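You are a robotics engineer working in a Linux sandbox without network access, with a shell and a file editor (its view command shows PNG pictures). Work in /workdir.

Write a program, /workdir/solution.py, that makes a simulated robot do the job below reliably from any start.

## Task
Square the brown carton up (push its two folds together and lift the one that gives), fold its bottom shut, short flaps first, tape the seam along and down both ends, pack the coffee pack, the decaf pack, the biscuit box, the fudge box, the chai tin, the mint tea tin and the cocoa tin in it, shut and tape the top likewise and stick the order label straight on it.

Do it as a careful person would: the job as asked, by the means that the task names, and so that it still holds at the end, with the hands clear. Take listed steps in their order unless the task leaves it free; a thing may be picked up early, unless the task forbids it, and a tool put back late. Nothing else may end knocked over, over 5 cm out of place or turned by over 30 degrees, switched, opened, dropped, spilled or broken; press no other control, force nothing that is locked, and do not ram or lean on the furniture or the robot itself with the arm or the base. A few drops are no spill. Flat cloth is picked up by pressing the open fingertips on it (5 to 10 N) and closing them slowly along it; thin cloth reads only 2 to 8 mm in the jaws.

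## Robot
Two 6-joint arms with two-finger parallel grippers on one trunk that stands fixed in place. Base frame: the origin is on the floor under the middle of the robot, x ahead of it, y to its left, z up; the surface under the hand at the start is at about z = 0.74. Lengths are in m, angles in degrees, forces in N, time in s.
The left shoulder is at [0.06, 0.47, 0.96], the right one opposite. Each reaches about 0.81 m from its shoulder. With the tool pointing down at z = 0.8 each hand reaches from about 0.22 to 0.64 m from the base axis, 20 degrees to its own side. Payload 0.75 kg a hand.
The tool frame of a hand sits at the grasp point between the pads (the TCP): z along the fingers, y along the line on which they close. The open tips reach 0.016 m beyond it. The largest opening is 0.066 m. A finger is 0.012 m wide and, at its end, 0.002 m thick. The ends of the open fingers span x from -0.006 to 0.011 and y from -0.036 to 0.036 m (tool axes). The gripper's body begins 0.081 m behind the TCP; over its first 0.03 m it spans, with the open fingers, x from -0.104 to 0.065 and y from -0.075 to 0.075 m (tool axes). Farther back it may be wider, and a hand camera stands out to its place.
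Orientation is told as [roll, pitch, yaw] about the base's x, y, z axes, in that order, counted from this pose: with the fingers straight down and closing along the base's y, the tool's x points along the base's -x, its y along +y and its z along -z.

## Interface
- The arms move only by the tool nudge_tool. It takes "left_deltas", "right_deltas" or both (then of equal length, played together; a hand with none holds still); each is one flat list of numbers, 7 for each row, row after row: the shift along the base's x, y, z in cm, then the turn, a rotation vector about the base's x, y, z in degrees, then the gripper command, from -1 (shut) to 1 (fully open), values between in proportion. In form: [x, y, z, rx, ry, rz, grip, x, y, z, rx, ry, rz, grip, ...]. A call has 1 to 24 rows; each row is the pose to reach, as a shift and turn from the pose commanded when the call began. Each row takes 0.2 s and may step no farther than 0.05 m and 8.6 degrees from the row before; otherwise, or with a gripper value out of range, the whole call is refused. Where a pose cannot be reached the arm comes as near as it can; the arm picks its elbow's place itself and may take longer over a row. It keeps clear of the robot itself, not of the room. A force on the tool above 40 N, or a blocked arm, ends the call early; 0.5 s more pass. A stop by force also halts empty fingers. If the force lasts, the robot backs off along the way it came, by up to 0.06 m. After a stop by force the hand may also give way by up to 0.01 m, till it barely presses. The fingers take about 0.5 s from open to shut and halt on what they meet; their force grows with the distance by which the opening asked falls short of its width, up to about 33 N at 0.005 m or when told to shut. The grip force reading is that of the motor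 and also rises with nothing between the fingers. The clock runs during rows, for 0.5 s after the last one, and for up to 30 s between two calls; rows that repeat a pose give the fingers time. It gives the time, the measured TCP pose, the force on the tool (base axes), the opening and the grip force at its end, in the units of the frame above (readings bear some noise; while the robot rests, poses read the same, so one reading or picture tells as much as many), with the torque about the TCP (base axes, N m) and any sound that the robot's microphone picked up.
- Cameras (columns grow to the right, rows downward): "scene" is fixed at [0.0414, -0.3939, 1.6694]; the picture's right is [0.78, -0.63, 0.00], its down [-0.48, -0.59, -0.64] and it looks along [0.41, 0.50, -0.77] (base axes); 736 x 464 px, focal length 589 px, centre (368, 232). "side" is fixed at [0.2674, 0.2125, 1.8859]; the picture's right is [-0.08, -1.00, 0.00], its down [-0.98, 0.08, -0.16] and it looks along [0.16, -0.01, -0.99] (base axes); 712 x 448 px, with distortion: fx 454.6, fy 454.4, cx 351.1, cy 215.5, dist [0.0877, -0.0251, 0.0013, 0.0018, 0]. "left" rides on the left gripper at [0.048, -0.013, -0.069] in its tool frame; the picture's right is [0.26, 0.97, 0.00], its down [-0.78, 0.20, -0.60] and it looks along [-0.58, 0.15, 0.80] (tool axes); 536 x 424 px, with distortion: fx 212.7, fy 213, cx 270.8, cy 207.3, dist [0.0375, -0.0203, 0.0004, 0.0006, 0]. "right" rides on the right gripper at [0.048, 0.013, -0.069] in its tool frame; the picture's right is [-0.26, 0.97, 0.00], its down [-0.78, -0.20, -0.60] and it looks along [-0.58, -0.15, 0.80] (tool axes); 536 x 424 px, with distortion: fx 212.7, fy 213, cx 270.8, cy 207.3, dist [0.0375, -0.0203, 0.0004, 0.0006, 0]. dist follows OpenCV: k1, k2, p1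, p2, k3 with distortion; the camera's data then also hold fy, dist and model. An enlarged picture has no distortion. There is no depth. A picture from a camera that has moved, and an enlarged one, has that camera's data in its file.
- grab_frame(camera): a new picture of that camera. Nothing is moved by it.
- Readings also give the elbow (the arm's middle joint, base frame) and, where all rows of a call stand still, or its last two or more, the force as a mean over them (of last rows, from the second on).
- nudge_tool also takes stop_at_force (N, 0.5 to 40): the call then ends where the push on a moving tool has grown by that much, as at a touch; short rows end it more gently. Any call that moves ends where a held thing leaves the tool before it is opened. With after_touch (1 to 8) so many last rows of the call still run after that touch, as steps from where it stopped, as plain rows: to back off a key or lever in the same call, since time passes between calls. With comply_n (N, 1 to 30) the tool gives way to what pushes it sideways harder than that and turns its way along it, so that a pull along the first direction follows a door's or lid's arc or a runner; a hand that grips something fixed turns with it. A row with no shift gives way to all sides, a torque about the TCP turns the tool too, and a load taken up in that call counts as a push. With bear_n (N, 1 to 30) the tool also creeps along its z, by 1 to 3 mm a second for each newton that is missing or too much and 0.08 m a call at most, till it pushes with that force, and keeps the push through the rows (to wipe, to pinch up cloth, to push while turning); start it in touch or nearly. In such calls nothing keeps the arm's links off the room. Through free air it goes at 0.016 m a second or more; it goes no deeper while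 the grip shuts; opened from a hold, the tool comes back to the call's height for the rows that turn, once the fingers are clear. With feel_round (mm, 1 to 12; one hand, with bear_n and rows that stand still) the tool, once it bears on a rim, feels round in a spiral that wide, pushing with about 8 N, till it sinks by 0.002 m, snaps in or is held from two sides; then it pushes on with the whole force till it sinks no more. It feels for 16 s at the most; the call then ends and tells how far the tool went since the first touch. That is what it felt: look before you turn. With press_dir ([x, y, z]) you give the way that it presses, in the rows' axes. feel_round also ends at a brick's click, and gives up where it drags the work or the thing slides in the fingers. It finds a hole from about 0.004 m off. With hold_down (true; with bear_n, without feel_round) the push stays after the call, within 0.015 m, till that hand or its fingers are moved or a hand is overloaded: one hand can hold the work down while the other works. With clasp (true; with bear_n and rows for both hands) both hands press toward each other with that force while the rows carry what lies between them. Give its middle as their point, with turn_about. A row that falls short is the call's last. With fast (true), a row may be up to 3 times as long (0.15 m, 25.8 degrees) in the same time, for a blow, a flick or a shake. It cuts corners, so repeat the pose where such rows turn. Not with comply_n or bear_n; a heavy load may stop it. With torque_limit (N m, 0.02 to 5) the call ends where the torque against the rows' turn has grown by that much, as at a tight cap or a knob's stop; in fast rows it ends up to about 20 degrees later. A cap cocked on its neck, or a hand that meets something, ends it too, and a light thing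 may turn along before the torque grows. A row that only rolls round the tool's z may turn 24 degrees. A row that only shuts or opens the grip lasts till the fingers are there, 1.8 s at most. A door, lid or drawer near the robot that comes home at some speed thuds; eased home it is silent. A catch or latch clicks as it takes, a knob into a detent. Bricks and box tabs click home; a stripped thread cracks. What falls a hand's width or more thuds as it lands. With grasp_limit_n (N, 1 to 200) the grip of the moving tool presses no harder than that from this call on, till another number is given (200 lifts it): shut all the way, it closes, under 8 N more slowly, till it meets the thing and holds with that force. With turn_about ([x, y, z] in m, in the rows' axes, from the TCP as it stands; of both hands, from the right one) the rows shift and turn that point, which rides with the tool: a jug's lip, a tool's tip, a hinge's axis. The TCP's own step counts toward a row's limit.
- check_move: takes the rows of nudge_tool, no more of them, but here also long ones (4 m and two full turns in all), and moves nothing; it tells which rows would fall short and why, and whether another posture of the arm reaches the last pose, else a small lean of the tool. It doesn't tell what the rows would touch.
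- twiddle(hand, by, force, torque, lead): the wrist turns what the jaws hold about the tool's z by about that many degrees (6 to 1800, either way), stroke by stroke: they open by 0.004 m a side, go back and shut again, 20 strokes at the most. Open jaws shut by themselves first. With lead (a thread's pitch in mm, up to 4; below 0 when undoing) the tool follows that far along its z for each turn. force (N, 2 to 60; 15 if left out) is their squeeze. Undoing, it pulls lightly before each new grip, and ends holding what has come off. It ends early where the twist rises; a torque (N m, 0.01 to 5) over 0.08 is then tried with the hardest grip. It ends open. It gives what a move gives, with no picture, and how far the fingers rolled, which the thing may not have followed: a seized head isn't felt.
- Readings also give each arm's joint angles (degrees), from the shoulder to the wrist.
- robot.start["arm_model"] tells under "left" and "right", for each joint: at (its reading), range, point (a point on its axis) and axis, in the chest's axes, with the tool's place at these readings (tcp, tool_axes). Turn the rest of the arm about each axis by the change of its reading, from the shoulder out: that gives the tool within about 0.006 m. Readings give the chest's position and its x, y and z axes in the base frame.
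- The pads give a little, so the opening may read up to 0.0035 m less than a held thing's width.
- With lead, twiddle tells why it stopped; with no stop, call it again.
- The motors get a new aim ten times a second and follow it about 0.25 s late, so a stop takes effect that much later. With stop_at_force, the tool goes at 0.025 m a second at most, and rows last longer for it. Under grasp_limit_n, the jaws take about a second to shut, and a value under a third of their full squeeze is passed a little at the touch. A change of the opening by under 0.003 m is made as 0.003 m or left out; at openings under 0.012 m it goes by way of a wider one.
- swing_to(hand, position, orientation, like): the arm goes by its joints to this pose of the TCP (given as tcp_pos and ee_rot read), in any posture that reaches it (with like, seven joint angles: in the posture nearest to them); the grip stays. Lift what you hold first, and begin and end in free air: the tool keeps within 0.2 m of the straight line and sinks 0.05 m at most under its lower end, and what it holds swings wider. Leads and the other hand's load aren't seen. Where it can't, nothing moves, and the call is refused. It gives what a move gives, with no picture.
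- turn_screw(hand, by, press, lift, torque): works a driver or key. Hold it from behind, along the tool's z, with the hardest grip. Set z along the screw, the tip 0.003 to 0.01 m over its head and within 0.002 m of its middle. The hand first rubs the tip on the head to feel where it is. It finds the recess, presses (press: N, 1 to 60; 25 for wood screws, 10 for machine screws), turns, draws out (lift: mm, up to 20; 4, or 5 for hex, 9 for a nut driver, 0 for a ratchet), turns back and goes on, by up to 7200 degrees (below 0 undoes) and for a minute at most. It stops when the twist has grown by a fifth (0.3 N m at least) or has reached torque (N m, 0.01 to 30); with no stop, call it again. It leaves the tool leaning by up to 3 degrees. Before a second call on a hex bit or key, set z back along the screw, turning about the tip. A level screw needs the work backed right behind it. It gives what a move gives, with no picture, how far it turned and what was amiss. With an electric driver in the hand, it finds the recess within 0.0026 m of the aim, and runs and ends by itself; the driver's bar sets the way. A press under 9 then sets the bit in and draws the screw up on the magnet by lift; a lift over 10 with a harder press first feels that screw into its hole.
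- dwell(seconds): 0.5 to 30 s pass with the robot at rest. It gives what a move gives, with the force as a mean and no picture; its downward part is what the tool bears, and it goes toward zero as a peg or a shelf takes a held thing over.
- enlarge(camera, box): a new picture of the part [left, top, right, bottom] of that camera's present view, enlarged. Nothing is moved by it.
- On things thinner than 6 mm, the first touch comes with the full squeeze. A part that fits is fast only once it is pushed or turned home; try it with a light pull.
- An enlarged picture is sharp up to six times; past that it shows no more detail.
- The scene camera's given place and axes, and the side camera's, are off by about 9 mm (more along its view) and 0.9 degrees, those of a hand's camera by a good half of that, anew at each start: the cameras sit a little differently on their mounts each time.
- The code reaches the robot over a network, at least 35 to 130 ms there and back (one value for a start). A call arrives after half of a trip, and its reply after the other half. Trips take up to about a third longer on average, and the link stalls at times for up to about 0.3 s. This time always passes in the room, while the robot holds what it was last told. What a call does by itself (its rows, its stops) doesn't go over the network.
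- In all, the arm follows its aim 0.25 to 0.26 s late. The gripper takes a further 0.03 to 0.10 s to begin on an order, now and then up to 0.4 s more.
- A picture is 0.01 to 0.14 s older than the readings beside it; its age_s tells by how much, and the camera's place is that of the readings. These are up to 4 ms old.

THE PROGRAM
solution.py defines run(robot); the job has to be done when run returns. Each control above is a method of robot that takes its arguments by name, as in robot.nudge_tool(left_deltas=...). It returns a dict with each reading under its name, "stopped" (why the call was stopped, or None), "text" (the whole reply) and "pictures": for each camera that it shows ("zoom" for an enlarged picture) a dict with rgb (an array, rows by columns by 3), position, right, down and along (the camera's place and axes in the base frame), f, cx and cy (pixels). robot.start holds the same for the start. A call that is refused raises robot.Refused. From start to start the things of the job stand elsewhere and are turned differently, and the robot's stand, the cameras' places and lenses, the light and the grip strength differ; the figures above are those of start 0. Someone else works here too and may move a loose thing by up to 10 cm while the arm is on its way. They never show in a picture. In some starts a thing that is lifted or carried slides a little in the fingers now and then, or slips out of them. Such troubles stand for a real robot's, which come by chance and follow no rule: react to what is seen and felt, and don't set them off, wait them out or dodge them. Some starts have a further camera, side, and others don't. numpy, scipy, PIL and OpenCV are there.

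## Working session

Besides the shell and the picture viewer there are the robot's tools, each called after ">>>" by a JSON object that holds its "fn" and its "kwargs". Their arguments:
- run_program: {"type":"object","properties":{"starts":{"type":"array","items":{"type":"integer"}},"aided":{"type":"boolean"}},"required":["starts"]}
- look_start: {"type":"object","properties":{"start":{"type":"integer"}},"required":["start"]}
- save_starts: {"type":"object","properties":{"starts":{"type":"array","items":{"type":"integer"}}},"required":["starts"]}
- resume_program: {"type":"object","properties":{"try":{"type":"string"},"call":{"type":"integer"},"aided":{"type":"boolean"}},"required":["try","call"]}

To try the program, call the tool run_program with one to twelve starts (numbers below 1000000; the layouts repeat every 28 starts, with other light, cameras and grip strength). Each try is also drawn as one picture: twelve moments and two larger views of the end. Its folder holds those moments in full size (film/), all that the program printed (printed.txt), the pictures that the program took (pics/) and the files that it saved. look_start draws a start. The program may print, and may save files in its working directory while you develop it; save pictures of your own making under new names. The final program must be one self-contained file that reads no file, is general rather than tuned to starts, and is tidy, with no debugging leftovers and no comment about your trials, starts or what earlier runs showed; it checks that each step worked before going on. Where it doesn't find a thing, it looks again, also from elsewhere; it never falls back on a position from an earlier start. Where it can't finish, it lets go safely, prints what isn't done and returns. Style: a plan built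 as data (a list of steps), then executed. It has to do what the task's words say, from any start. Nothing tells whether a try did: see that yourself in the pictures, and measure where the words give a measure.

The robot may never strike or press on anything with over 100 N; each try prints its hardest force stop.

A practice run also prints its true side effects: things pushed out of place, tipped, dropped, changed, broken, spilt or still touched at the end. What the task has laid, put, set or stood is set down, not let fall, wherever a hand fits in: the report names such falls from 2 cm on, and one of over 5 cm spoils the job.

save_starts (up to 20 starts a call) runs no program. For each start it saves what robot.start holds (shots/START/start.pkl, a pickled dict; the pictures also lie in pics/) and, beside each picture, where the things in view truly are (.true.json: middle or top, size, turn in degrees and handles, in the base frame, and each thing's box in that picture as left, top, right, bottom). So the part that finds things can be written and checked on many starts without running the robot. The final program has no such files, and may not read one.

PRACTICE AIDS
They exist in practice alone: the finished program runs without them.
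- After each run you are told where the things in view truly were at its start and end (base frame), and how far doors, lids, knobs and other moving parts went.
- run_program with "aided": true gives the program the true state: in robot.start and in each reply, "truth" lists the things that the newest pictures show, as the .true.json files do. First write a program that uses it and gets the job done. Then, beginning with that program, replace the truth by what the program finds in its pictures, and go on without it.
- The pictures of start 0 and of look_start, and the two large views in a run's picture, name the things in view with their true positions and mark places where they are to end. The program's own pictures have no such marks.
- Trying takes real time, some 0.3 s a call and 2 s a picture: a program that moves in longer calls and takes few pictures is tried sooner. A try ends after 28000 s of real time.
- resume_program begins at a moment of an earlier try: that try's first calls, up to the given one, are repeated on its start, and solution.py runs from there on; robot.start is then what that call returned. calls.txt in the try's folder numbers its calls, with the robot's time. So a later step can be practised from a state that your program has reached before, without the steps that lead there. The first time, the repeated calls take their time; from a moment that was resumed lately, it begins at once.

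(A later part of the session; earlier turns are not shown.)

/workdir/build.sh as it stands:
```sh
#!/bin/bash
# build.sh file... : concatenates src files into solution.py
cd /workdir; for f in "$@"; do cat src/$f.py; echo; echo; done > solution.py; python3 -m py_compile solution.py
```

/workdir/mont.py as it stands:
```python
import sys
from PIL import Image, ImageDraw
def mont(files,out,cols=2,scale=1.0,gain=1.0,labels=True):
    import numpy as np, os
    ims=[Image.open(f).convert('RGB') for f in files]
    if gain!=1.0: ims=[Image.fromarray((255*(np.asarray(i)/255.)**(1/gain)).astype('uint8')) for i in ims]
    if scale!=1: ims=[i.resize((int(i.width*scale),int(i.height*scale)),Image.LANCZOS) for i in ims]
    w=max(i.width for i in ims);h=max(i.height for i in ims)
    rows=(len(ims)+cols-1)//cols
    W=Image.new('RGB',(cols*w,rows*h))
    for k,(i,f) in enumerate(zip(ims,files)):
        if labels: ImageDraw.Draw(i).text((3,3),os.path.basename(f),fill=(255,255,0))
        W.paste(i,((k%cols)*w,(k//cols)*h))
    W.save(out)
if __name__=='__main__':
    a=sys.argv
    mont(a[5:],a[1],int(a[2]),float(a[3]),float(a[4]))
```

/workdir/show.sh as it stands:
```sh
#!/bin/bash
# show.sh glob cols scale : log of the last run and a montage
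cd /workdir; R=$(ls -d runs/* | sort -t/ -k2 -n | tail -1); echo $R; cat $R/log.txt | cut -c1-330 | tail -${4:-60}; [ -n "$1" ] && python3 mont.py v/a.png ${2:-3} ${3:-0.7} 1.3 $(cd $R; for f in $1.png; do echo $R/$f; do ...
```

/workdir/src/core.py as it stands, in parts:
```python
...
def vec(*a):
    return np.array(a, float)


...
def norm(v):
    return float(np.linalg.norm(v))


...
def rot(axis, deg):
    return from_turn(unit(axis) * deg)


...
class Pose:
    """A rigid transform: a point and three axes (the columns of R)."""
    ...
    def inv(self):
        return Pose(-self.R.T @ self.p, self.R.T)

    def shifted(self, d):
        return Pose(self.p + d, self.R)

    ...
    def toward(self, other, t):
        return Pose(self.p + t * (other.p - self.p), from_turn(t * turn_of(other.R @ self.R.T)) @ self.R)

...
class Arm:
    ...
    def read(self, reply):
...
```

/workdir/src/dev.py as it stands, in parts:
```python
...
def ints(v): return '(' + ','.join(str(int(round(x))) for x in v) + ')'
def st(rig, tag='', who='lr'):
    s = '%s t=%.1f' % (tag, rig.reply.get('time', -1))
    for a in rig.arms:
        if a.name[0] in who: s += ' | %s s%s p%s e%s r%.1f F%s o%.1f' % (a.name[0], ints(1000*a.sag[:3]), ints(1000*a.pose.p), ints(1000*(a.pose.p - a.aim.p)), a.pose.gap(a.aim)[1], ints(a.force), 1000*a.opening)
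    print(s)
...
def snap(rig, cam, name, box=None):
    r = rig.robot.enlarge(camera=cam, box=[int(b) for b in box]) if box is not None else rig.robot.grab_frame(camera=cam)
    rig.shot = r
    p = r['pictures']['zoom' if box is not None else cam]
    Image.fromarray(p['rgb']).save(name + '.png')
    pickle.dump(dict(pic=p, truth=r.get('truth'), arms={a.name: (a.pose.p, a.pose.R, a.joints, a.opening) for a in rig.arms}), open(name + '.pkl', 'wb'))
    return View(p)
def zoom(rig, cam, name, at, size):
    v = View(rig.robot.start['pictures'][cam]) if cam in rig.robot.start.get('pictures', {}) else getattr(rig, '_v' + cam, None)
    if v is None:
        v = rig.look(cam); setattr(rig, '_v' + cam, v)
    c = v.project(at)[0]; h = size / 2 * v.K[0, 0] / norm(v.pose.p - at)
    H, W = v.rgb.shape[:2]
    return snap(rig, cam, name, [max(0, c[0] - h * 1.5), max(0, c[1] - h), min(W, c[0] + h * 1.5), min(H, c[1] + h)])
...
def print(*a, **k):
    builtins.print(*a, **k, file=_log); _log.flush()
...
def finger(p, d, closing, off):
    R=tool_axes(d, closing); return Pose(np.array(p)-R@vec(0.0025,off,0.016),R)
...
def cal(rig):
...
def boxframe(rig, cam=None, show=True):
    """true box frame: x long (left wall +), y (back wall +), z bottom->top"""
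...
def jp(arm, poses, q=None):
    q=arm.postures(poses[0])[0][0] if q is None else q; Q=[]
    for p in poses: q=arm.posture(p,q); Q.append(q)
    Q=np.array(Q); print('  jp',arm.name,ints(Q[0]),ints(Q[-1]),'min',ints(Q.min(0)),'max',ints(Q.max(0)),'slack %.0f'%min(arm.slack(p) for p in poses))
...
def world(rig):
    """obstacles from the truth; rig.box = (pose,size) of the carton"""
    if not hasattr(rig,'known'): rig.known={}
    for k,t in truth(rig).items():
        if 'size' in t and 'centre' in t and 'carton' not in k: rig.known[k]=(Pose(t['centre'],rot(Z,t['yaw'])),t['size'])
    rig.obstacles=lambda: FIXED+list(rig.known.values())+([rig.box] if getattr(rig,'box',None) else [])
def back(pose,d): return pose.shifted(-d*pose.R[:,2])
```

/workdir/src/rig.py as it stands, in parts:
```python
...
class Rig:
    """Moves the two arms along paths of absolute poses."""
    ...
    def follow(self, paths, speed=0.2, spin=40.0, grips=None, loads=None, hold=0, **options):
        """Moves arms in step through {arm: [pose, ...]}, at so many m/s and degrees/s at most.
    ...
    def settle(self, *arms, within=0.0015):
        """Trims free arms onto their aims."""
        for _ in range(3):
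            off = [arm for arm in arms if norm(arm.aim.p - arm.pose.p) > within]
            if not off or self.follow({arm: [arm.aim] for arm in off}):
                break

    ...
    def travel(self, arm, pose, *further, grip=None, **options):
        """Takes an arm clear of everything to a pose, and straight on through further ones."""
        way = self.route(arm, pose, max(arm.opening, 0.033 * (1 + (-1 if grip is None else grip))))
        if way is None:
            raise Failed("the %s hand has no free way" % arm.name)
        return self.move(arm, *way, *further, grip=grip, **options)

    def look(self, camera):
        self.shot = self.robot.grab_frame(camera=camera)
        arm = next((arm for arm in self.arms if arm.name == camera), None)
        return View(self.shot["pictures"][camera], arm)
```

View /workdir/v/a.png

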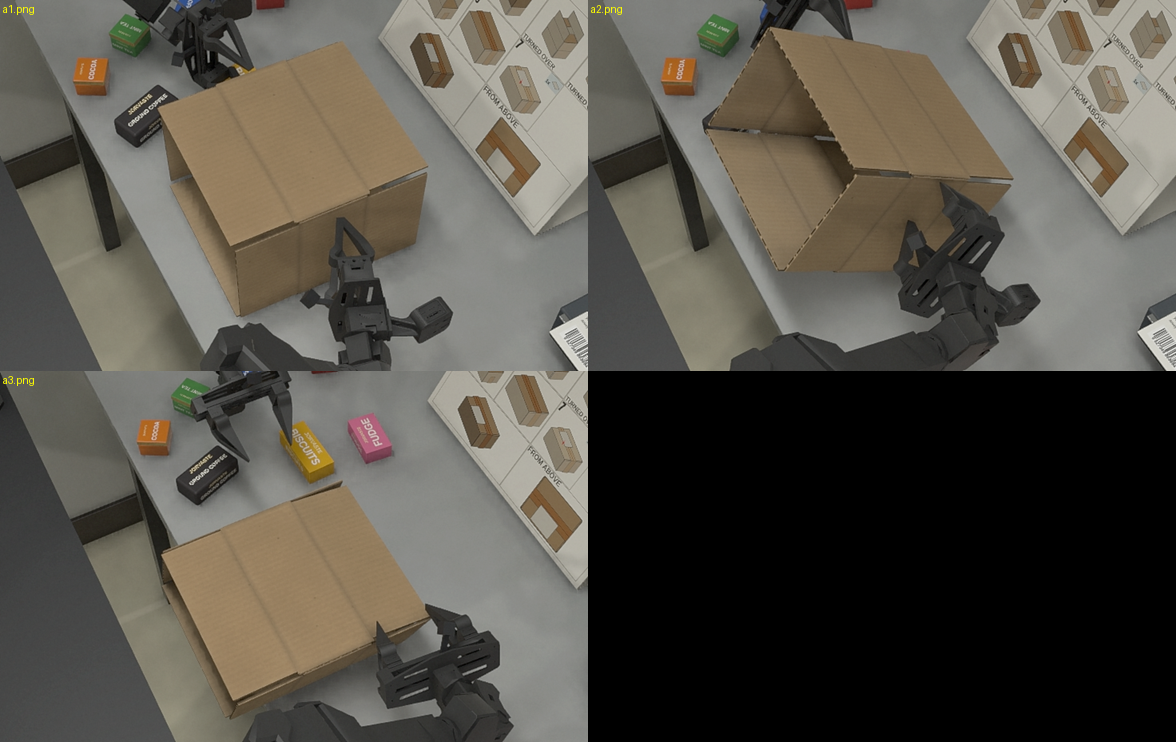

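```bash
cd /workdir; ls runs/035_start6/film; tail -12 runs/035_start6/calls.txt; cat > src/exp.py <<'EOF'
START=6
def experiment(robot):
    rig = Rig(robot); L, R = rig.arms; cal(rig); rig.look('scene'); world(rig)
    B=Pose(vec(0.512,-0.032,0.829),rot(Z,-2.5)@np.column_stack([Y,Z,X]))
    L.sag[:3]=vec(3,-1,7)/1000; R.sag[:3]=vec(4,-1,2)/1000
    hand=lambda s,out: finger(vec(s*(0.1235+out),0.045,0),vec(-s*math.cos(0.35),0,math.sin(0.35)),-s*Y,0)
    def carry(path,force,**o):
        return rig.follow({a:[P@hand(a.side,0) for P in path] for a in rig.arms},loads={a:[-a.side*force*P.R[:,0] for P in path] for a in rig.arms},touching=rig.arms,**o)
    carry([B],0,speed=0.03); carry([B],7); st(rig,'clasp'); boxframe(rig,'scene')
    E=Pose(vec(0.42,-0.05,0.877),np.column_stack([Y,X,-Z]))
    path=[B.shifted(0.03*Z)]+[B.toward(E,t).shifted(Z*(0.03+0.04*math.sin(math.pi*t)**0.7-0.01*t)) for t in np.arange(1,10)/10]+[E.shifted(0.012*Z)]
    carry(path[:5],7,speed=0.1,spin=30)
    for k,P in enumerate(path[5:]):
        carry([P],7,speed=0.1,spin=30); st(rig,str(k)); b=boxframe(rig,'scene')
        for a in rig.arms: print('     tips',a.name,[ints(1000*(b.inv()@(a.pose@vec(0.0025,y,0.016)))) for y in (-0.034,0.034)])
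        if k in(0,2,3,4): zoom(rig,'scene','a%d'%k,B.p,0.5)
EOF
./build.sh core see calib rig dev exp
```

```text
00_0s.png
01_8s.png
02_20s.png
03_23s.png
04_37s.png
05_37s.png
06_53s.png
07_59s.png
08_62s.png
09_65s.png
10_69s.png
11_70s.png
26 58.8 s grab_frame
27 61.6 s nudge_tool
28 61.7 s grab_frame
29 61.9 s enlarge
30 65.2 s nudge_tool
31 65.3 s grab_frame
32 66.4 s nudge_tool
33 66.5 s grab_frame
34 67.8 s nudge_tool
35 69.2 s nudge_tool
36 69.3 s grab_frame
37 69.5 s enlarge
```

>>> {"fn": "resume_program", "kwargs": {"try": "035_start6", "call": 23, "aided": true}}

```text
start 6: the program ran to its end; ended at 71 s after 22 calls; force stops 0; side effects: none; picture: runs/036_start6/film.png
truly, at the start (base frame, m): brown carton middle [0.5, -0.035, 0.742], turned -90.0 degrees; coffee pack middle [0.401, 0.21, 0.757], turned 21.0 degrees; brown carton inside top [0.455, -0.035, 0.828], turned -90.0 degrees; decaf pack middle [0.561, 0.382, 0.757], turned -132.0 degrees; biscuit box middle [0.56, 0.18, 0.755], turned -88.0 degrees; fudge box middle [0.663, 0.158, 0.754], turned 84.0 degrees; chai tin middle [0.681, 0.352, 0.758], turned -111.0 degrees; mint tea tin middle [0.443, 0.369, 0.758], turned 122.0 degrees; cocoa tin middle [0.357, 0.319, 0.758], turned 59.0 degrees; order label middle [0.745, -0.42, 0.815], turned -90.0 degrees; brown carton front bottom flap middle [0.406, -0.035, 0.742], turned to 0.0 degrees (shut 90.0, open 0.0); brown carton left bottom flap middle [0.41, 0.0, 0.749], turned to 0.0 degrees (shut 90.0, open 0.0); brown carton back bottom flap middle [0.406, -0.205, 0.752], turned to 0.0 degrees (shut 90.0, open 0.0); brown carton left wall middle [0.5, 0.0, 0.749], turned to 2.0 degrees (shut 90.0, open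 0.0); brown carton back wall middle [0.5, -0.205, 0.752], turned to 178.0 degrees (shut 90.0, open 0.0); brown carton left top flap middle [0.59, 0.0, 0.749], turned to 0.0 degrees (shut 90.0, open 0.0)
truly, at the end (base frame, m): brown carton middle [0.447, -0.03, 0.742], turned -108.0 degrees; coffee pack middle [0.401, 0.21, 0.757], turned 21.0 degrees; brown carton inside top [0.405, -0.016, 0.828], turned -108.0 degrees; decaf pack middle [0.561, 0.382, 0.757], turned -132.0 degrees; biscuit box middle [0.56, 0.18, 0.755], turned -88.0 degrees; fudge box middle [0.663, 0.158, 0.754], turned 84.0 degrees; chai tin middle [0.681, 0.352, 0.758], turned -111.0 degrees; mint tea tin middle [0.443, 0.369, 0.758], turned 122.0 degrees; cocoa tin middle [0.357, 0.319, 0.758], turned 59.0 degrees; order label middle [0.745, -0.42, 0.815], turned -90.0 degrees; brown carton back top flap middle [0.511, -0.135, 0.895], turned to 0.2 degrees (shut 90.0, open 0.0); brown carton back wall middle [0.422, -0.106, 0.895], turned to 118.4 degrees (shut 90.0, open 0.0); brown carton right top flap middle [0.482, -0.211, 0.817], turned to 0.0 degrees (shut 90.0, open 0.0); brown carton left wall middle [0.472, 0.048, 0.819], turned to 61.6 degrees (shut 90.0, open 0.0); brown carton right wall middle [0.397, -0.184, 0.818], turned to 61.6 degrees (shut 90.0, open 0.0); brown carton left bottom flap middle [0.387, 0.075, 0.819], turned to 0.2 degrees (shut 90.0, open 0.0)
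truly, parts that move: brown carton front bottom flap turns from 90 (shut) to 0 (open) degrees: 0 at the start, 0 to 0 on the way, -0 at the end; brown carton left bottom flap turns from 90 (shut) to 0 (open) degrees: 0 at the start, 0 to 0.2 on the way, 0.2 at the end; brown carton back bottom flap turns from 90 (shut) to 0 (open) degrees: 0 at the start, 0 to 0 on the way, 0 at the end; brown carton left wall turns from 90 (shut) to 0 (open) degrees: 2 at the start, 2 to 135 on the way, 61.6 at the end; brown carton back wall turns from 90 (shut) to 0 (open) degrees: 178 at the start, 45 to 178 on the way, 118.4 at the end; brown carton left top flap turns from 90 (shut) to 0 (open) degrees: 0 at the start, 0 to 0 on the way, -0 at the end; brown carton back top flap turns from 90 (shut) to 0 (open) degrees: 0 at the start, 0 to 0.2 on the way, 0.2 at the end; brown carton front top flap turns from 90 (shut) to 0 (open) degrees: 0 at the start, 0 to 0 on the way, 0 at the end
```

```bash
cd /workdir; sed -n 15,26p runs/035_start6/calls.txt; ./show.sh 'a?' 2 0.8
```

```text
15 37.0 s grab_frame
16 39.9 s nudge_tool
17 44.7 s nudge_tool
18 49.2 s nudge_tool
19 53.2 s nudge_tool
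20 54.2 s nudge_tool
21 55.0 s nudge_tool
22 56.0 s nudge_tool
23 56.1 s enlarge
24 57.4 s nudge_tool
25 58.6 s nudge_tool
26 58.8 s grab_frame
runs/036_start6
clasp t=58.7 | l s(3,-1,7) p(524,111,880) e(9,4,6) r0.9 F(-2,6,-2) o65.9 | r s(4,-1,2) p(513,-176,881) e(10,-5,7) r1.4 F(-3,-5,2) o65.9
    B(517,-33,830) hd87.3 up(100,-5,0) phi90.0 res0.5 leftB=0 leftT=0 rightB=0 rightT=0
0 t=62.6 | l s(3,-1,7) p(511,102,960) e(12,4,10) r1.8 F(1,4,-5) o65.9 | r s(4,-1,2) p(501,-185,959) e(9,-4,6) r1.8 F(1,-4,-5) o65.9
    B(471,-41,926) hd87.6 up(75,-2,-66) phi91.5 res0.5 leftB=0 leftT=0 rightB=0 rightT=0
     tips left ['(131,81,9)', '(128,14,5)']
     tips right ['(-127,16,6)', '(-125,84,9)']
1 t=64.7 | l s(3,-1,7) p(505,100,957) e(11,4,9) r1.9 F(1,3,-5) o65.9 | r s(4,-1,2) p(498,-187,957) e(9,-4,6) r1.8 F(-3,-4,-2) o65.9
    B(467,-43,924) hd88.1 up(92,-3,-40) phi91.5 res0.4 leftB=0 leftT=0 rightB=0 rightT=0
     tips left ['(130,71,38)', '(128,12,4)']
     tips right ['(-127,14,5)', '(-126,73,38)']
2 t=66.0 | l s(3,-1,7) p(487,84,955) e(-1,-10,13) r1.1 F(-5,3,0) o65.9 | r s(4,-1,2) p(488,-180,954) e(3,4,10) r1.4 F(-6,-1,1) o65.9
    B(444,-40,828) hd72.0 up(95,-31,0) phi82.8 res0.5 backT=0 leftT=0 rightT=0
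     tips left ['(125,141,37)', '(107,109,-20)']
     tips right ['(-114,107,54)', '(-96,139,111)']
3 t=67.6 | l s(3,-1,7) p(481,83,950) e(0,-9,17) r1.3 F(-5,2,1) o65.9 | r s(4,-1,2) p(482,-180,946) e(3,6,11) r1.3 F(-6,-1,1) o65.9
    B(444,-40,828) hd72.0 up(95,-31,0) phi82.8 res0.5 backT=0 leftT=0 rightT=0
     tips left ['(123,131,34)', '(104,108,-27)']
     tips right ['(-116,103,46)', '(-97,126,107)']
4 t=69.2 | l s(3,-1,7) p(475,83,937) e(1,-8,17) r1.3 F(-6,2,1) o65.9 | r s(4,-1,2) p(476,-183,933) e(3,5,11) r1.7 F(-6,0,2) o65.9
    B(444,-40,828) hd71.9 up(95,-31,0) phi82.8 res0.6 backT=0 leftB=0 rightT=0
     tips left ['(121,112,29)', '(101,100,-35)']
     tips right ['(-121,95,39)', '(-100,108,103)']
5 t=71.0 | l s(3,-1,7) p(466,82,909) e(1,-7,17) r1.4 F(-6,3,2) o65.9 | r s(4,-1,2) p(469,-185,905) e(4,4,13) r1.7 F(-4,0,2) o65.9
    B(435,-68,818) hd71.9 up(95,-31,0) phi61.6 res0.5 backT=0 leftB=0 rightT=0
     tips left ['(148,88,21)', '(127,87,-44)']
     tips right ['(-97,83,32)', '(-75,85,97)']
```

```bash
cd /workdir; cat > src/exp.py <<'EOF'
START=6
def experiment(robot):
    rig = Rig(robot); L, R = rig.arms; cal(rig); rig.look('scene'); world(rig)
    B=boxframe(rig); rig.box=(B,(0.25,0.18,0.275)); world(rig)
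    hand=lambda s,out: finger(vec(s*(0.1255+out),0.03,0),vec(-s*math.cos(0.35),0,math.sin(0.35)),-s*Y,0)
    for arm in (R,L): rig.travel(arm,B@hand(arm.side,0.04),B@hand(arm.side,0.008),grip=-arm.side)
    rig.settle(L,R); st(rig,'pre')
    def carry(path,force,**o):
        return rig.follow({a:[P@hand(a.side,0) for P in path] for a in rig.arms},loads={a:[-a.side*force*P.R[:,0] for P in path] for a in rig.arms},touching=rig.arms,**o)
    def tips():
        b=boxframe(rig,'scene')
        print('     tips',[ints(1000*(b.inv()@(a.pose@vec(0.0025,y,0.016)))) for a,y in ((L,0),(R,-0.034),(R,0.034))])
    N=12
    carry([B],0,speed=0.03); carry([B],N); st(rig,'clasp'); tips()
    E=Pose(vec(0.42,-0.05,0.877),np.column_stack([Y,X,-Z]))
    path=[B.shifted(0.03*Z)]+[B.toward(E,t).shifted(Z*(0.03+0.04*math.sin(math.pi*t)**0.7-0.01*t)) for t in np.arange(1,10)/10]+[E.shifted(0.012*Z)]
    for k in (0,3,6,9):
        carry(path[k:k+3],N,speed=0.1,spin=30); st(rig,str(k)); tips()
    carry([E],N,speed=0.03); st(rig,'down'); tips()
    carry([E],0); rig.follow({a:[E@hand(a.side,0.04)] for a in rig.arms},speed=0.08); boxframe(rig,'scene'); zoom(rig,'scene','a3',E.p,0.5)
EOF
./build.sh core see calib rig dev exp
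```

```text
(no output)
```

>>> {"fn": "resume_program", "kwargs": {"try": "035_start6", "call": 15, "aided": true}}

```text
start 6: the program ran to its end; ended at 67 s after 23 calls; force stops 0; side effects: tp carton back top is still touched; tp carton right top is still touched; picture: runs/037_start6/film.png
truly, at the start (base frame, m): brown carton middle [0.5, -0.035, 0.742], turned -90.0 degrees; coffee pack middle [0.401, 0.21, 0.757], turned 21.0 degrees; brown carton inside top [0.455, -0.035, 0.828], turned -90.0 degrees; decaf pack middle [0.561, 0.382, 0.757], turned -132.0 degrees; biscuit box middle [0.56, 0.18, 0.755], turned -88.0 degrees; fudge box middle [0.663, 0.158, 0.754], turned 84.0 degrees; chai tin middle [0.681, 0.352, 0.758], turned -111.0 degrees; mint tea tin middle [0.443, 0.369, 0.758], turned 122.0 degrees; cocoa tin middle [0.357, 0.319, 0.758], turned 59.0 degrees; order label middle [0.745, -0.42, 0.815], turned -90.0 degrees; brown carton front bottom flap middle [0.406, -0.035, 0.742], turned to 0.0 degrees (shut 90.0, open 0.0); brown carton left bottom flap middle [0.41, 0.0, 0.749], turned to 0.0 degrees (shut 90.0, open 0.0); brown carton back bottom flap middle [0.406, -0.205, 0.752], turned to 0.0 degrees (shut 90.0, open 0.0); brown carton left wall middle [0.5, 0.0, 0.749], turned to 2.0 degrees (shut 90.0, open 0.0); brown carton back wall middle [0.5, -0.205, 0.752], turned to 178.0 degrees (shut 90.0, open 0.0); brown carton left top flap middle [0.59, 0.0, 0.749], turned to 0.0 degrees (shut 90.0, open 0.0)
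truly, at the end (base frame, m): brown carton middle [0.367, -0.032, 0.744], turned -96.0 degrees; coffee pack middle [0.401, 0.21, 0.757], turned 21.0 degrees; brown carton inside top [0.326, -0.028, 0.832], turned -96.0 degrees; decaf pack middle [0.561, 0.382, 0.757], turned -132.0 degrees; biscuit box middle [0.56, 0.18, 0.755], turned -88.0 degrees; fudge box middle [0.663, 0.158, 0.754], turned 84.0 degrees; chai tin middle [0.681, 0.352, 0.758], turned -111.0 degrees; mint tea tin middle [0.443, 0.369, 0.758], turned 122.0 degrees; cocoa tin middle [0.357, 0.319, 0.758], turned 59.0 degrees; order label middle [0.745, -0.42, 0.815], turned -90.0 degrees; brown carton right top flap middle [0.443, -0.193, 0.821], turned to -4.7 degrees (shut 90.0, open 0.0); brown carton left top flap middle [0.469, 0.052, 0.823], turned to 0.6 degrees (shut 90.0, open 0.0); brown carton left wall middle [0.38, 0.061, 0.827], turned to 71.3 degrees (shut 90.0, open 0.0); brown carton back top flap middle [0.46, -0.097, 0.9], turned to 6.2 degrees (shut 90.0, open 0.0); brown carton right wall middle [0.355, -0.181, 0.826], turned to 71.3 degrees (shut 90.0, open 0.0); brown carton back wall middle [0.367, -0.087, 0.908], turned to 108.7 degrees (shut 90.0, open 0.0)
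truly, parts that move: brown carton front bottom flap turns from 90 (shut) to 0 (open) degrees: 0 at the start, 0 to 0 on the way, -0 at the end; brown carton left bottom flap turns from 90 (shut) to 0 (open) degrees: 0 at the start, 0 to 0.2 on the way, 0.2 at the end; brown carton back bottom flap turns from 90 (shut) to 0 (open) degrees: 0 at the start, 0 to 0 on the way, 0 at the end; brown carton left wall turns from 90 (shut) to 0 (open) degrees: 2 at the start, 2 to 135 on the way, 71.3 at the end; brown carton back wall turns from 90 (shut) to 0 (open) degrees: 178 at the start, 45 to 178 on the way, 108.7 at the end; brown carton left top flap turns from 90 (shut) to 0 (open) degrees: 0 at the start, -1.4 to 0.6 on the way, 0.6 at the end; brown carton back top flap turns from 90 (shut) to 0 (open) degrees: 0 at the start, 0 to 6.2 on the way, 6.2 at the end; brown carton front top flap turns from 90 (shut) to 0 (open) degrees: 0 at the start, 0 to 0 on the way, 0 at the end
```

```bash
cd /workdir; ./show.sh 'a?' 1 0.8
```

```text
runs/037_start6
    B(512,-32,829) hd87.5 up(100,-4,0) phi91.5 res0.6 backB=0 frontB=0 leftB=0 rightB=0 rightT=0
pre t=52.4 | l s(2,5,-13) p(516,118,859) e(1,0,1) r0.3 F(-4,1,4) o0.0 | r s(3,0,-3) p(503,-182,859) e(1,-1,0) r0.5 F(-4,-1,2) o65.9
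clasp t=54.9 | l s(2,5,-13) p(518,111,857) e(3,1,-1) r0.8 F(-2,6,1) o0.0 | r s(3,0,-3) p(506,-176,859) e(4,-4,0) r0.7 F(-5,-7,2) o65.9
    B(514,-33,829) hd87.5 up(100,-4,0) phi90.1 res0.7 leftB=0 leftT=0 rightB=0 rightT=0
     tips ['(128,28,1)', '(-128,-3,2)', '(-128,65,2)']
0 t=57.0 | l s(2,5,-13) p(507,108,916) e(3,2,-6) r1.0 F(7,2,-6) o0.0 | r s(3,0,-3) p(496,-178,923) e(2,-1,-1) r0.6 F(5,-2,-7) o65.9
    B(494,-35,891) hd87.5 up(95,-5,-30) phi90.2 res0.5 leftB=0 leftT=0 rightB=0 rightT=0
     tips ['(128,28,2)', '(-127,-2,2)', '(-127,66,2)']
3 t=59.0 | l s(2,5,-13) p(491,103,934) e(3,2,-6) r1.4 F(1,5,-6) o0.0 | r s(3,0,-3) p(485,-183,942) e(3,-1,-1) r0.8 F(0,-4,-5) o65.9
    B(468,-41,917) hd88.2 up(71,-3,-70) phi90.3 res0.4 leftB=0 leftT=0 rightB=0 rightT=0
     tips ['(128,26,3)', '(-127,-3,2)', '(-127,65,2)']
6 t=61.2 | l s(2,5,-13) p(458,83,931) e(-9,-12,3) r3.4 F(-5,3,1) o0.0 | r s(3,0,-3) p(461,-180,933) e(-4,8,3) r1.6 F(-6,-1,2) o65.9
    B(368,-33,828) hd83.0 up(99,-12,0) phi88.8 res0.7 backT=0 leftT=0 rightT=1
     tips ['(111,99,77)', '(-123,90,77)', '(-114,112,140)']
9 t=62.8 | l s(2,5,-13) p(453,82,916) e(3,-10,24) r2.8 F(0,0,14) o0.0 | r s(3,0,-3) p(457,-187,915) e(7,5,23) r1.9 F(-1,-3,17) o65.9
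    B(370,-38,830) hd83.0 up(99,-12,-3) phi86.1 res0.4 backT=5 leftT=0 rightT=-2
     tips ['(113,85,66)', '(-125,84,66)', '(-118,87,134)']
down t=64.0 | l s(2,5,-13) p(458,82,915) e(8,-10,35) r3.2 F(0,1,19) o0.0 | r s(3,0,-3) p(463,-187,913) e(13,4,33) r3.4 F(-4,-4,24) o65.9
    B(373,-38,832) hd83.0 up(99,-12,-6) phi86.4 res0.7 backT=4 leftT=0 rightT=-2
     tips ['(113,85,66)', '(-124,84,67)', '(-118,88,134)']
    B(367,-60,826) hd84.1 up(99,-10,-4) phi71.4 res0.5 backT=6 leftT=1 rightT=-5
```

```bash
cd /workdir; sed -n 16,30p runs/037_start6/calls.txt | tr '\n' ';'; python3 - <<'EOF'
s=open('src/exp.py').read()
a=s.index("    for k in (0,3,6,9)")
s=s[:a]+'''    carry(path[:2],N,speed=0.1,spin=30); robot.dwell(seconds=10); st(rig,'held'); tips()
    carry(path[2:6],N,speed=0.1,spin=30); st(rig,'45'); tips()
    for k in range(5,9):
        for t in (0.33,0.66,1):
            carry([path[k].toward(path[k+1],t)],N,speed=0.1,spin=30); st(rig,str(k)); print('   ',ints(L.joints),ints(R.joints)); tips()
            if rig.phi and boxframe(rig,show=False).p[2]<0.85: snap(rig,'scene','a1'); return
'''
open('src/exp.py','w').write(s)
EOF
./build.sh core see calib rig dev exp
```

```text
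16 37.2 s grab_frame;17 40.1 s nudge_tool;18 45.5 s nudge_tool;19 50.7 s nudge_tool;20 51.6 s nudge_tool;21 52.4 s nudge_tool;22 53.5 s nudge_tool;23 54.9 s nudge_tool;24 55.0 s grab_frame;25 57.0 s nudge_tool;26 57.1 s grab_frame;27 59.0 s nudge_tool;28 59.2 s grab_frame;29 61.2 s nudge_tool;30 61.3 s grab_frame;
```

>>> {"fn": "resume_program", "kwargs": {"try": "035_start6", "call": 15, "aided": true}}

```text
start 6: the program ran to its end; ended at 74 s after 23 calls; force stops 0; side effects: none; picture: runs/038_start6/film.png
truly, at the start (base frame, m): brown carton middle [0.5, -0.035, 0.742], turned -90.0 degrees; coffee pack middle [0.401, 0.21, 0.757], turned 21.0 degrees; brown carton inside top [0.455, -0.035, 0.828], turned -90.0 degrees; decaf pack middle [0.561, 0.382, 0.757], turned -132.0 degrees; biscuit box middle [0.56, 0.18, 0.755], turned -88.0 degrees; fudge box middle [0.663, 0.158, 0.754], turned 84.0 degrees; chai tin middle [0.681, 0.352, 0.758], turned -111.0 degrees; mint tea tin middle [0.443, 0.369, 0.758], turned 122.0 degrees; cocoa tin middle [0.357, 0.319, 0.758], turned 59.0 degrees; order label middle [0.745, -0.42, 0.815], turned -90.0 degrees; brown carton front bottom flap middle [0.406, -0.035, 0.742], turned to 0.0 degrees (shut 90.0, open 0.0); brown carton left bottom flap middle [0.41, 0.0, 0.749], turned to 0.0 degrees (shut 90.0, open 0.0); brown carton back bottom flap middle [0.406, -0.205, 0.752], turned to 0.0 degrees (shut 90.0, open 0.0); brown carton left wall middle [0.5, 0.0, 0.749], turned to 2.0 degrees (shut 90.0, open 0.0); brown carton back wall middle [0.5, -0.205, 0.752], turned to 178.0 degrees (shut 90.0, open 0.0); brown carton left top flap middle [0.59, 0.0, 0.749], turned to 0.0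 degrees (shut 90.0, open 0.0)
truly, at the end (base frame, m): brown carton middle [0.462, -0.038, 0.742], turned -98.0 degrees; coffee pack middle [0.401, 0.21, 0.757], turned 21.0 degrees; brown carton inside top [0.418, -0.032, 0.828], turned -98.0 degrees; decaf pack middle [0.561, 0.382, 0.757], turned -132.0 degrees; biscuit box middle [0.56, 0.18, 0.755], turned -88.0 degrees; fudge box middle [0.663, 0.158, 0.754], turned 84.0 degrees; chai tin middle [0.681, 0.352, 0.758], turned -111.0 degrees; mint tea tin middle [0.443, 0.369, 0.758], turned 122.0 degrees; cocoa tin middle [0.357, 0.319, 0.758], turned 59.0 degrees; order label middle [0.745, -0.42, 0.815], turned -90.0 degrees; brown carton left wall middle [0.48, 0.082, 0.829], turned to 89.9 degrees (shut 90.0, open 0.0); brown carton right wall middle [0.444, -0.159, 0.829], turned to 89.9 degrees (shut 90.0, open 0.0); brown carton back wall middle [0.462, -0.038, 0.915], turned to 90.1 degrees (shut 90.0, open 0.0); brown carton right top flap middle [0.533, -0.172, 0.828], turned to 0.0 degrees (shut 90.0, open 0.0); brown carton left bottom flap middle [0.391, 0.095, 0.829], turned to 0.2 degrees (shut 90.0, open 0.0); brown carton left top flap middle [0.569, 0.069, 0.829], turned to 0.0 degrees (shut 90.0, open 0.0)
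truly, parts that move: brown carton front bottom flap turns from 90 (shut) to 0 (open) degrees: 0 at the start, 0 to 0 on the way, -0 at the end; brown carton left bottom flap turns from 90 (shut) to 0 (open) degrees: 0 at the start, 0 to 0.2 on the way, 0.2 at the end; brown carton back bottom flap turns from 90 (shut) to 0 (open) degrees: 0 at the start, 0 to 0 on the way, 0 at the end; brown carton left wall turns from 90 (shut) to 0 (open) degrees: 2 at the start, 2 to 100.9 on the way, 89.9 at the end; brown carton back wall turns from 90 (shut) to 0 (open) degrees: 178 at the start, 79.1 to 178 on the way, 90.1 at the end; brown carton left top flap turns from 90 (shut) to 0 (open) degrees: 0 at the start, 0 to 0 on the way, 0 at the end; brown carton right wall turns from 90 (shut) to 0 (open) degrees: 91.5 at the start, 89.3 to 100.9 on the way, 89.9 at the end; brown carton right bottom flap turns from 90 (shut) to 0 (open) degrees: -0 at the start, -0 to -0 on the way, -0 at the end
```

```bash
cd /workdir; ./show.sh
```

```text
runs/038_start6
    B(512,-32,829) hd87.5 up(100,-4,0) phi91.5 res0.6 backB=0 frontB=0 leftB=0 rightB=0 rightT=0
pre t=52.1 | l s(2,5,-14) p(515,118,859) e(0,1,0) r0.3 F(-5,1,3) o0.0 | r s(2,0,-4) p(502,-181,860) e(0,0,1) r0.1 F(-4,-1,3) o65.9
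clasp t=54.6 | l s(2,5,-14) p(518,112,858) e(3,2,-1) r0.7 F(-2,7,2) o0.0 | r s(2,0,-4) p(506,-175,859) e(4,-3,1) r1.0 F(-4,-7,2) o65.9
    B(515,-32,829) hd87.4 up(100,-5,0) phi89.9 res0.6 leftB=0 leftT=0 rightB=0 rightT=0
     tips ['(128,29,0)', '(-128,-4,1)', '(-128,64,1)']
held t=56.3 | l s(2,5,-14) p(513,111,904) e(4,3,-6) r0.8 F(6,2,-6) o0.0 | r s(2,0,-4) p(501,-175,908) e(2,0,-3) r0.2 F(5,-3,-6) o65.9
    B(504,-33,877) hd87.4 up(99,-5,-15) phi90.0 res0.4 leftB=0 leftT=0 rightB=0 rightT=0
     tips ['(129,28,2)', '(-126,-4,1)', '(-127,64,2)']
45 t=69.4 | l s(2,5,-14) p(492,103,934) e(4,3,-6) r1.4 F(1,5,-5) o0.0 | r s(2,0,-4) p(485,-183,941) e(3,-1,-1) r0.9 F(-1,-5,-5) o65.9
    B(469,-40,916) hd88.1 up(71,-4,-70) phi90.3 res0.5 leftB=0 leftT=0 rightB=0 rightT=0
     tips ['(128,27,2)', '(-127,-4,1)', '(-127,64,1)']
5 t=70.5 | l s(2,5,-14) p(489,102,934) e(3,2,-6) r1.6 F(1,5,-6) o0.0 | r s(2,0,-4) p(483,-184,940) e(3,-1,-2) r0.9 F(0,-4,-6) o65.9
    (25,30,102,104,49,4) (16,24,113,100,55,1)
    B(467,-41,916) hd88.2 up(67,-3,-74) phi90.6 res0.6 leftB=0 leftT=0 rightB=0 rightT=0
     tips ['(128,26,1)', '(-127,-4,1)', '(-127,64,1)']
5 t=71.6 | l s(2,5,-14) p(487,102,934) e(4,3,-6) r1.6 F(2,3,-6) o0.0 | r s(2,0,-4) p(481,-184,941) e(2,-1,-2) r1.0 F(-1,-4,-6) o65.9
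    (25,30,102,102,49,8) (16,23,112,98,55,5)
    B(463,-41,918) hd88.2 up(64,-3,-77) phi90.8 res0.4 leftB=0 leftT=0 rightB=0 rightT=0
     tips ['(128,26,2)', '(-127,-4,1)', '(-126,64,1)']
5 t=72.7 | l s(2,5,-14) p(483,98,935) e(1,0,-4) r1.9 F(1,6,-4) o0.0 | r s(2,0,-4) p(478,-185,941) e(1,0,-1) r1.0 F(-1,-5,-4) o65.9
    (25,30,102,101,48,12) (16,23,112,96,56,9)
    B(431,-30,889) hd68.3 up(89,-29,-35) phi100.3 res0.5 backT=0 leftB=0 leftT=0 rightT=0
     tips ['(130,23,0)', '(-114,71,49)', '(-87,123,84)']
6 t=73.7 | l s(2,5,-14) p(477,93,937) e(-2,-5,-1) r2.2 F(0,3,-4) o0.0 | r s(2,0,-4) p(474,-180,942) e(-1,5,2) r1.0 F(-2,-4,-1) o65.9
    (26,30,101,99,49,16) (16,23,112,95,56,13)
    B(461,-43,838) hd81.6 up(99,-15,0) phi92.3 res0.7 leftB=0 leftT=0 rightT=0
     tips ['(128,86,0)', '(-115,92,4)', '(-103,129,60)']
```

```bash
cd /workdir; python3 - <<'EOF'
s=open('src/exp.py').read()
a=s.index("    carry(path[:2],N")
s=s[:a]+'''    for k in range(4):
        carry([B.shifted(0.09*Z),B.shifted(vec(-0.04,0,0.06))],N,speed=0.1,spin=30); st(rig,'wag'); tips()
        if boxframe(rig,show=False).p[2]<0.85: return
    carry(path[2:6],N,speed=0.1,spin=30); st(rig,'45'); tips()
    for k in range(5,9):
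        for t in (0.2,0.4,0.6,0.8,1):
            carry([path[k].toward(path[k+1],t)],N,speed=0.1,spin=30); st(rig,str(k)); tips()
            if k==5 and t<0.7: zoom(rig,'scene','a%d'%(t*10),B.p,0.6)
            if boxframe(rig,show=False).p[2]<0.89: return
'''
open('src/exp.py','w').write(s)
EOF
./build.sh core see calib rig dev exp
```

```text
(no output)
```

>>> {"fn": "resume_program", "kwargs": {"try": "035_start6", "call": 15, "aided": true}}

```text
start 6: the program ran to its end; ended at 74 s after 33 calls; force stops 0; side effects: tp carton back is still touched; tp carton left is still touched; picture: runs/039_start6/film.png
truly, at the start (base frame, m): brown carton middle [0.5, -0.035, 0.742], turned -90.0 degrees; coffee pack middle [0.401, 0.21, 0.757], turned 21.0 degrees; brown carton inside top [0.455, -0.035, 0.828], turned -90.0 degrees; decaf pack middle [0.561, 0.382, 0.757], turned -132.0 degrees; biscuit box middle [0.56, 0.18, 0.755], turned -88.0 degrees; fudge box middle [0.663, 0.158, 0.754], turned 84.0 degrees; chai tin middle [0.681, 0.352, 0.758], turned -111.0 degrees; mint tea tin middle [0.443, 0.369, 0.758], turned 122.0 degrees; cocoa tin middle [0.357, 0.319, 0.758], turned 59.0 degrees; order label middle [0.745, -0.42, 0.815], turned -90.0 degrees; brown carton front bottom flap middle [0.406, -0.035, 0.742], turned to 0.0 degrees (shut 90.0, open 0.0); brown carton left bottom flap middle [0.41, 0.0, 0.749], turned to 0.0 degrees (shut 90.0, open 0.0); brown carton back bottom flap middle [0.406, -0.205, 0.752], turned to 0.0 degrees (shut 90.0, open 0.0); brown carton left wall middle [0.5, 0.0, 0.749], turned to 2.0 degrees (shut 90.0, open 0.0); brown carton back wall middle [0.5, -0.205, 0.752], turned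 to 178.0 degrees (shut 90.0, open 0.0); brown carton left top flap middle [0.59, 0.0, 0.749], turned to 0.0 degrees (shut 90.0, open 0.0)
truly, at the end (base frame, m): brown carton middle [0.453, -0.036, 0.775], turned -101.0 degrees; coffee pack middle [0.401, 0.21, 0.757], turned 21.0 degrees; brown carton inside top [0.407, -0.05, 0.86], turned -101.0 degrees; decaf pack middle [0.561, 0.382, 0.757], turned -132.0 degrees; biscuit box middle [0.56, 0.18, 0.755], turned -88.0 degrees; fudge box middle [0.663, 0.158, 0.754], turned 84.0 degrees; chai tin middle [0.681, 0.352, 0.758], turned -111.0 degrees; mint tea tin middle [0.443, 0.369, 0.758], turned 122.0 degrees; cocoa tin middle [0.357, 0.319, 0.758], turned 59.0 degrees; order label middle [0.745, -0.42, 0.815], turned -90.0 degrees; brown carton left wall middle [0.477, 0.074, 0.893], turned to 102.1 degrees (shut 90.0, open 0.0); brown carton left top flap middle [0.565, 0.057, 0.891], turned to -0.0 degrees (shut 90.0, open 0.0); brown carton left bottom flap middle [0.389, 0.091, 0.896], turned to 0.2 degrees (shut 90.0, open 0.0); brown carton right top flap middle [0.52, -0.173, 0.827], turned to 0.0 degrees (shut 90.0, open 0.0); brown carton right wall middle [0.431, -0.157, 0.83], turned to 102.1 degrees (shut 90.0, open 0.0); brown carton back wall middle [0.456, -0.047, 0.948], turned to 77.9 degrees (shut 90.0, open 0.0)
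truly, parts that move: brown carton front bottom flap turns from 90 (shut) to 0 (open) degrees: 0 at the start, 0 to 0 on the way, -0 at the end; brown carton left bottom flap turns from 90 (shut) to 0 (open) degrees: 0 at the start, 0 to 0.2 on the way, 0.2 at the end; brown carton back bottom flap turns from 90 (shut) to 0 (open) degrees: 0 at the start, 0 to 0 on the way, 0 at the end; brown carton left wall turns from 90 (shut) to 0 (open) degrees: 2 at the start, 2 to 103.6 on the way, 102.1 at the end; brown carton back wall turns from 90 (shut) to 0 (open) degrees: 178 at the start, 77.9 to 178 on the way, 77.9 at the end; brown carton left top flap turns from 90 (shut) to 0 (open) degrees: 0 at the start, 0 to 0 on the way, -0 at the end; brown carton right wall turns from 90 (shut) to 0 (open) degrees: 91.5 at the start, 89.3 to 103.6 on the way, 102.1 at the end; brown carton right bottom flap turns from 90 (shut) to 0 (open) degrees: -0 at the start, -0 to -0 on the way, -0 at the end
```

```bash
cd /workdir; ./show.sh 'a?' 2 0.8
```

```text
runs/039_start6
    B(512,-32,829) hd87.5 up(100,-4,0) phi91.5 res0.6 backB=0 frontB=0 leftB=0 rightB=0 rightT=0
pre t=53.1 | l s(1,5,-14) p(516,117,859) e(1,0,1) r0.1 F(-5,2,4) o0.0 | r s(3,0,-3) p(503,-182,859) e(1,-1,0) r0.3 F(-4,-1,2) o65.9
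clasp t=55.6 | l s(1,5,-14) p(517,112,857) e(2,2,-1) r0.7 F(-2,6,2) o0.0 | r s(3,0,-3) p(506,-176,860) e(4,-3,1) r0.8 F(-5,-6,3) o65.9
    B(514,-32,829) hd87.5 up(100,-4,0) phi89.9 res0.6 leftB=0 leftT=0 rightB=0 rightT=0
     tips ['(128,29,0)', '(-128,-3,2)', '(-128,65,2)']
wag t=58.0 | l s(1,5,-14) p(476,111,911) e(1,1,-7) r0.5 F(5,3,-2) o0.0 | r s(3,0,-3) p(466,-175,918) e(4,-2,-1) r0.4 F(3,-4,-1) o65.9
    B(473,-32,884) hd87.8 up(100,-4,0) phi89.4 res0.6 leftB=0 leftT=0 rightB=0 rightT=0
     tips ['(127,30,1)', '(-127,-2,3)', '(-128,66,3)']
wag t=60.2 | l s(1,5,-14) p(477,111,916) e(2,1,-2) r0.3 F(2,4,0) o0.0 | r s(3,0,-3) p(466,-175,922) e(3,-2,3) r0.7 F(2,-4,2) o65.9
    B(473,-32,888) hd87.5 up(100,-4,1) phi89.4 res0.6 leftB=0 leftT=0 rightB=0 rightT=0
     tips ['(127,30,1)', '(-127,-2,2)', '(-128,66,2)']
wag t=62.2 | l s(1,5,-14) p(477,111,918) e(2,1,-1) r0.5 F(2,4,2) o0.0 | r s(3,0,-3) p(466,-175,922) e(4,-2,3) r0.7 F(1,-4,3) o65.9
    B(473,-32,889) hd87.5 up(100,-4,1) phi89.8 res0.6 leftB=0 leftT=0 rightB=0 rightT=0
     tips ['(127,30,1)', '(-127,-2,3)', '(-127,66,2)']
wag t=64.3 | l s(1,5,-14) p(477,111,918) e(3,1,-1) r0.6 F(2,4,2) o0.0 | r s(3,0,-3) p(465,-175,921) e(3,-2,2) r0.7 F(1,-4,1) o65.9
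    B(473,-32,889) hd87.2 up(100,-5,1) phi89.9 res0.5 leftB=0 leftT=0 rightB=0 rightT=0
     tips ['(127,29,1)', '(-127,-2,3)', '(-127,66,3)']
45 t=67.2 | l s(1,5,-14) p(491,102,934) e(3,2,-6) r1.2 F(1,4,-7) o0.0 | r s(3,0,-3) p(485,-184,942) e(3,-2,-1) r0.8 F(0,-3,-4) o65.9
    B(468,-41,916) hd88.0 up(71,-4,-70) phi90.5 res0.5 leftB=0 leftT=0 rightB=0 rightT=0
     tips ['(128,27,2)', '(-127,-2,2)', '(-126,66,2)']
5 t=68.2 | l s(1,5,-14) p(489,102,934) e(3,2,-6) r1.4 F(0,5,-5) o0.0 | r s(3,0,-3) p(485,-185,942) e(4,-2,-1) r1.0 F(-1,-4,-4) o65.9
    B(467,-41,917) hd88.4 up(69,-3,-72) phi90.3 res0.6 leftB=0 leftT=0 rightB=0 rightT=0
     tips ['(127,27,2)', '(-127,-3,2)', '(-127,65,2)']
5 t=69.7 | l s(1,5,-14) p(488,101,934) e(3,2,-6) r1.4 F(2,5,-6) o0.0 | r s(3,0,-3) p(483,-185,942) e(3,-1,-1) r0.9 F(0,-4,-5) o65.9
    B(465,-42,918) hd88.3 up(67,-3,-74) phi90.5 res0.6 leftB=0 leftT=0 rightB=0 rightT=0
     tips ['(127,26,2)', '(-127,-3,2)', '(-127,65,2)']
5 t=71.0 | l s(1,5,-14) p(487,101,933) e(3,2,-6) r1.6 F(2,4,-6) o0.0 | r s(3,0,-3) p(482,-185,941) e(3,-1,-1) r1.0 F(0,-4,-4) o65.9
    B(463,-42,918) hd88.3 up(65,-3,-76) phi90.6 res0.5 leftB=0 leftT=0 rightB=0 rightT=0
     tips ['(128,26,2)', '(-127,-4,2)', '(-126,64,2)']
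5 t=72.5 | l s(1,5,-14) p(486,101,933) e(3,2,-6) r1.8 F(2,5,-6) o0.0 | r s(3,0,-3) p(481,-185,942) e(3,-2,0) r1.0 F(-1,-5,-4) o65.9
    B(462,-42,920) hd88.3 up(62,-4,-78) phi90.3 res0.5 leftB=0 leftT=0 rightB=0 rightT=0
     tips ['(127,26,2)', '(-127,-4,3)', '(-127,64,3)']
5 t=73.7 | l s(1,5,-14) p(484,99,936) e(2,0,-4) r1.7 F(2,4,-5) o0.0 | r s(3,0,-3) p(479,-185,942) e(2,-1,1) r1.1 F(-2,-4,-3) o65.9
    B(446,-37,869) hd73.7 up(96,-26,-6) phi103.6 res0.4 backT=0 leftB=0 leftT=0 rightT=0
     tips ['(139,27,2)', '(-106,86,39)', '(-80,124,89)']
```

```bash
cd /workdir; cp src/exp.py src/exp_old.py; cat > src/exp.py <<'EOF'
START=6
def stand(rig):
    L,R=rig.arms
    B=boxframe(rig,'scene'); rig.box=(B,(0.25,0.18,0.275)); world(rig)
    hand=lambda s,out: finger(vec(s*(0.1265+out),0.03,0),vec(-s*math.cos(0.35),0,math.sin(0.35)),-s*Y,0)
    for arm in (R,L): rig.travel(arm,B@hand(arm.side,0.04),B@hand(arm.side,0.008),grip=-arm.side)
    rig.settle(L,R)
    def carry(path,force,**o):
        return rig.follow({a:[P@hand(a.side,0) for P in path] for a in rig.arms},loads={a:[-a.side*force*P.R[:,0] for P in path] for a in rig.arms},touching=rig.arms,**o)
    gap=lambda: norm(L.pose@vec(0.0025,0,0.016)-R.pose@vec(0.0025,0,0.016))
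    N=12
    carry([B],0,speed=0.03); carry([B],N); st(rig,'clasp'); g=gap()
    E=Pose(vec(0.42,-0.05,0.877),np.column_stack([Y,X,-Z]))
    path=[B.shifted(0.03*Z)]+[B.toward(E,t).shifted(Z*(0.03+0.04*math.sin(math.pi*t)**0.7-0.01*t)) for t in np.arange(1,10)/10]+[E.shifted(0.012*Z),E]
    ok=True
    for k in range(0,12,2):
        carry(path[k:k+2],N,speed=0.1 if k<10 else 0.04,spin=30); print(k,'gap %.1f'%(1000*(gap()-g))); P=path[k+1]
        if gap()<g-0.007: ok=False; break
    carry([P],0); rig.follow({a:[P@hand(a.side,0.05)] for a in rig.arms},speed=0.08)
    return ok
def topframe(B):
    up=np.sign(B.R[2,2]); h=math.degrees(math.atan2(B.R[1,0],B.R[0,0]))
    return Pose(B.p+0.051*Z,rot(Z,h))
def experiment(robot):
    rig = Rig(robot); L, R = rig.arms; cal(rig); rig.look('scene'); world(rig)
    rig.follow({a:[back(a.aim,0.06)] for a in rig.arms})
    for _ in range(3):
        if stand(rig): break
    B=boxframe(rig,'scene'); rig.box=(B,(0.25,0.18,0.275)); zoom(rig,'scene','a1',B.p,0.5)
    T=topframe(B)
    def flap(s,th,r=0.055,out=0.004):
        c,n=math.cos(math.radians(th)),math.sin(math.radians(th)); le=math.radians(50-40*max(0,th)/130)
        return T@finger(vec(s*0.12175,0,-0.004)+r*vec(-s*n,0,c)+out*vec(s*c,0,n),vec(-s*math.sin(le),0,-math.cos(le)),s*X*0+np.cross(Z,s*X),0)
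    for a in rig.arms:
        print(np.round(flap(a.side,90).R[:,0],2)); jp(a,[flap(a.side,t) for t in range(0,131,10)])
        rig.travel(a,flap(a.side,0,out=0.035),flap(a.side,0,out=0.012),grip=-1)
    rig.settle(L,R)
    def fold(ths,**o): rig.follow({a:[flap(a.side,t) for t in ths] for a in rig.arms},speed=0.06,touching=rig.arms,**o); st(rig,str(ths[-1])); boxframe(rig,'scene')
    fold([0,10,20,30,40]); fold([50,60,70,80,90]); fold([100,110,120,130]); zoom(rig,'scene','a2',B.p,0.5)
    robot.dwell(seconds=7)
    fold([120,110,100,90,80])
    rig.follow({a:[a.aim.shifted(0.12*Z)] for a in rig.arms}); boxframe(rig,'scene'); zoom(rig,'scene','a3',B.p,0.5)
EOF
./build.sh core see calib rig dev exp; tail -3 runs/038_start6/calls.txt
```

```text
36 73.7 s nudge_tool
37 73.9 s grab_frame
38 74.1 s grab_frame
```

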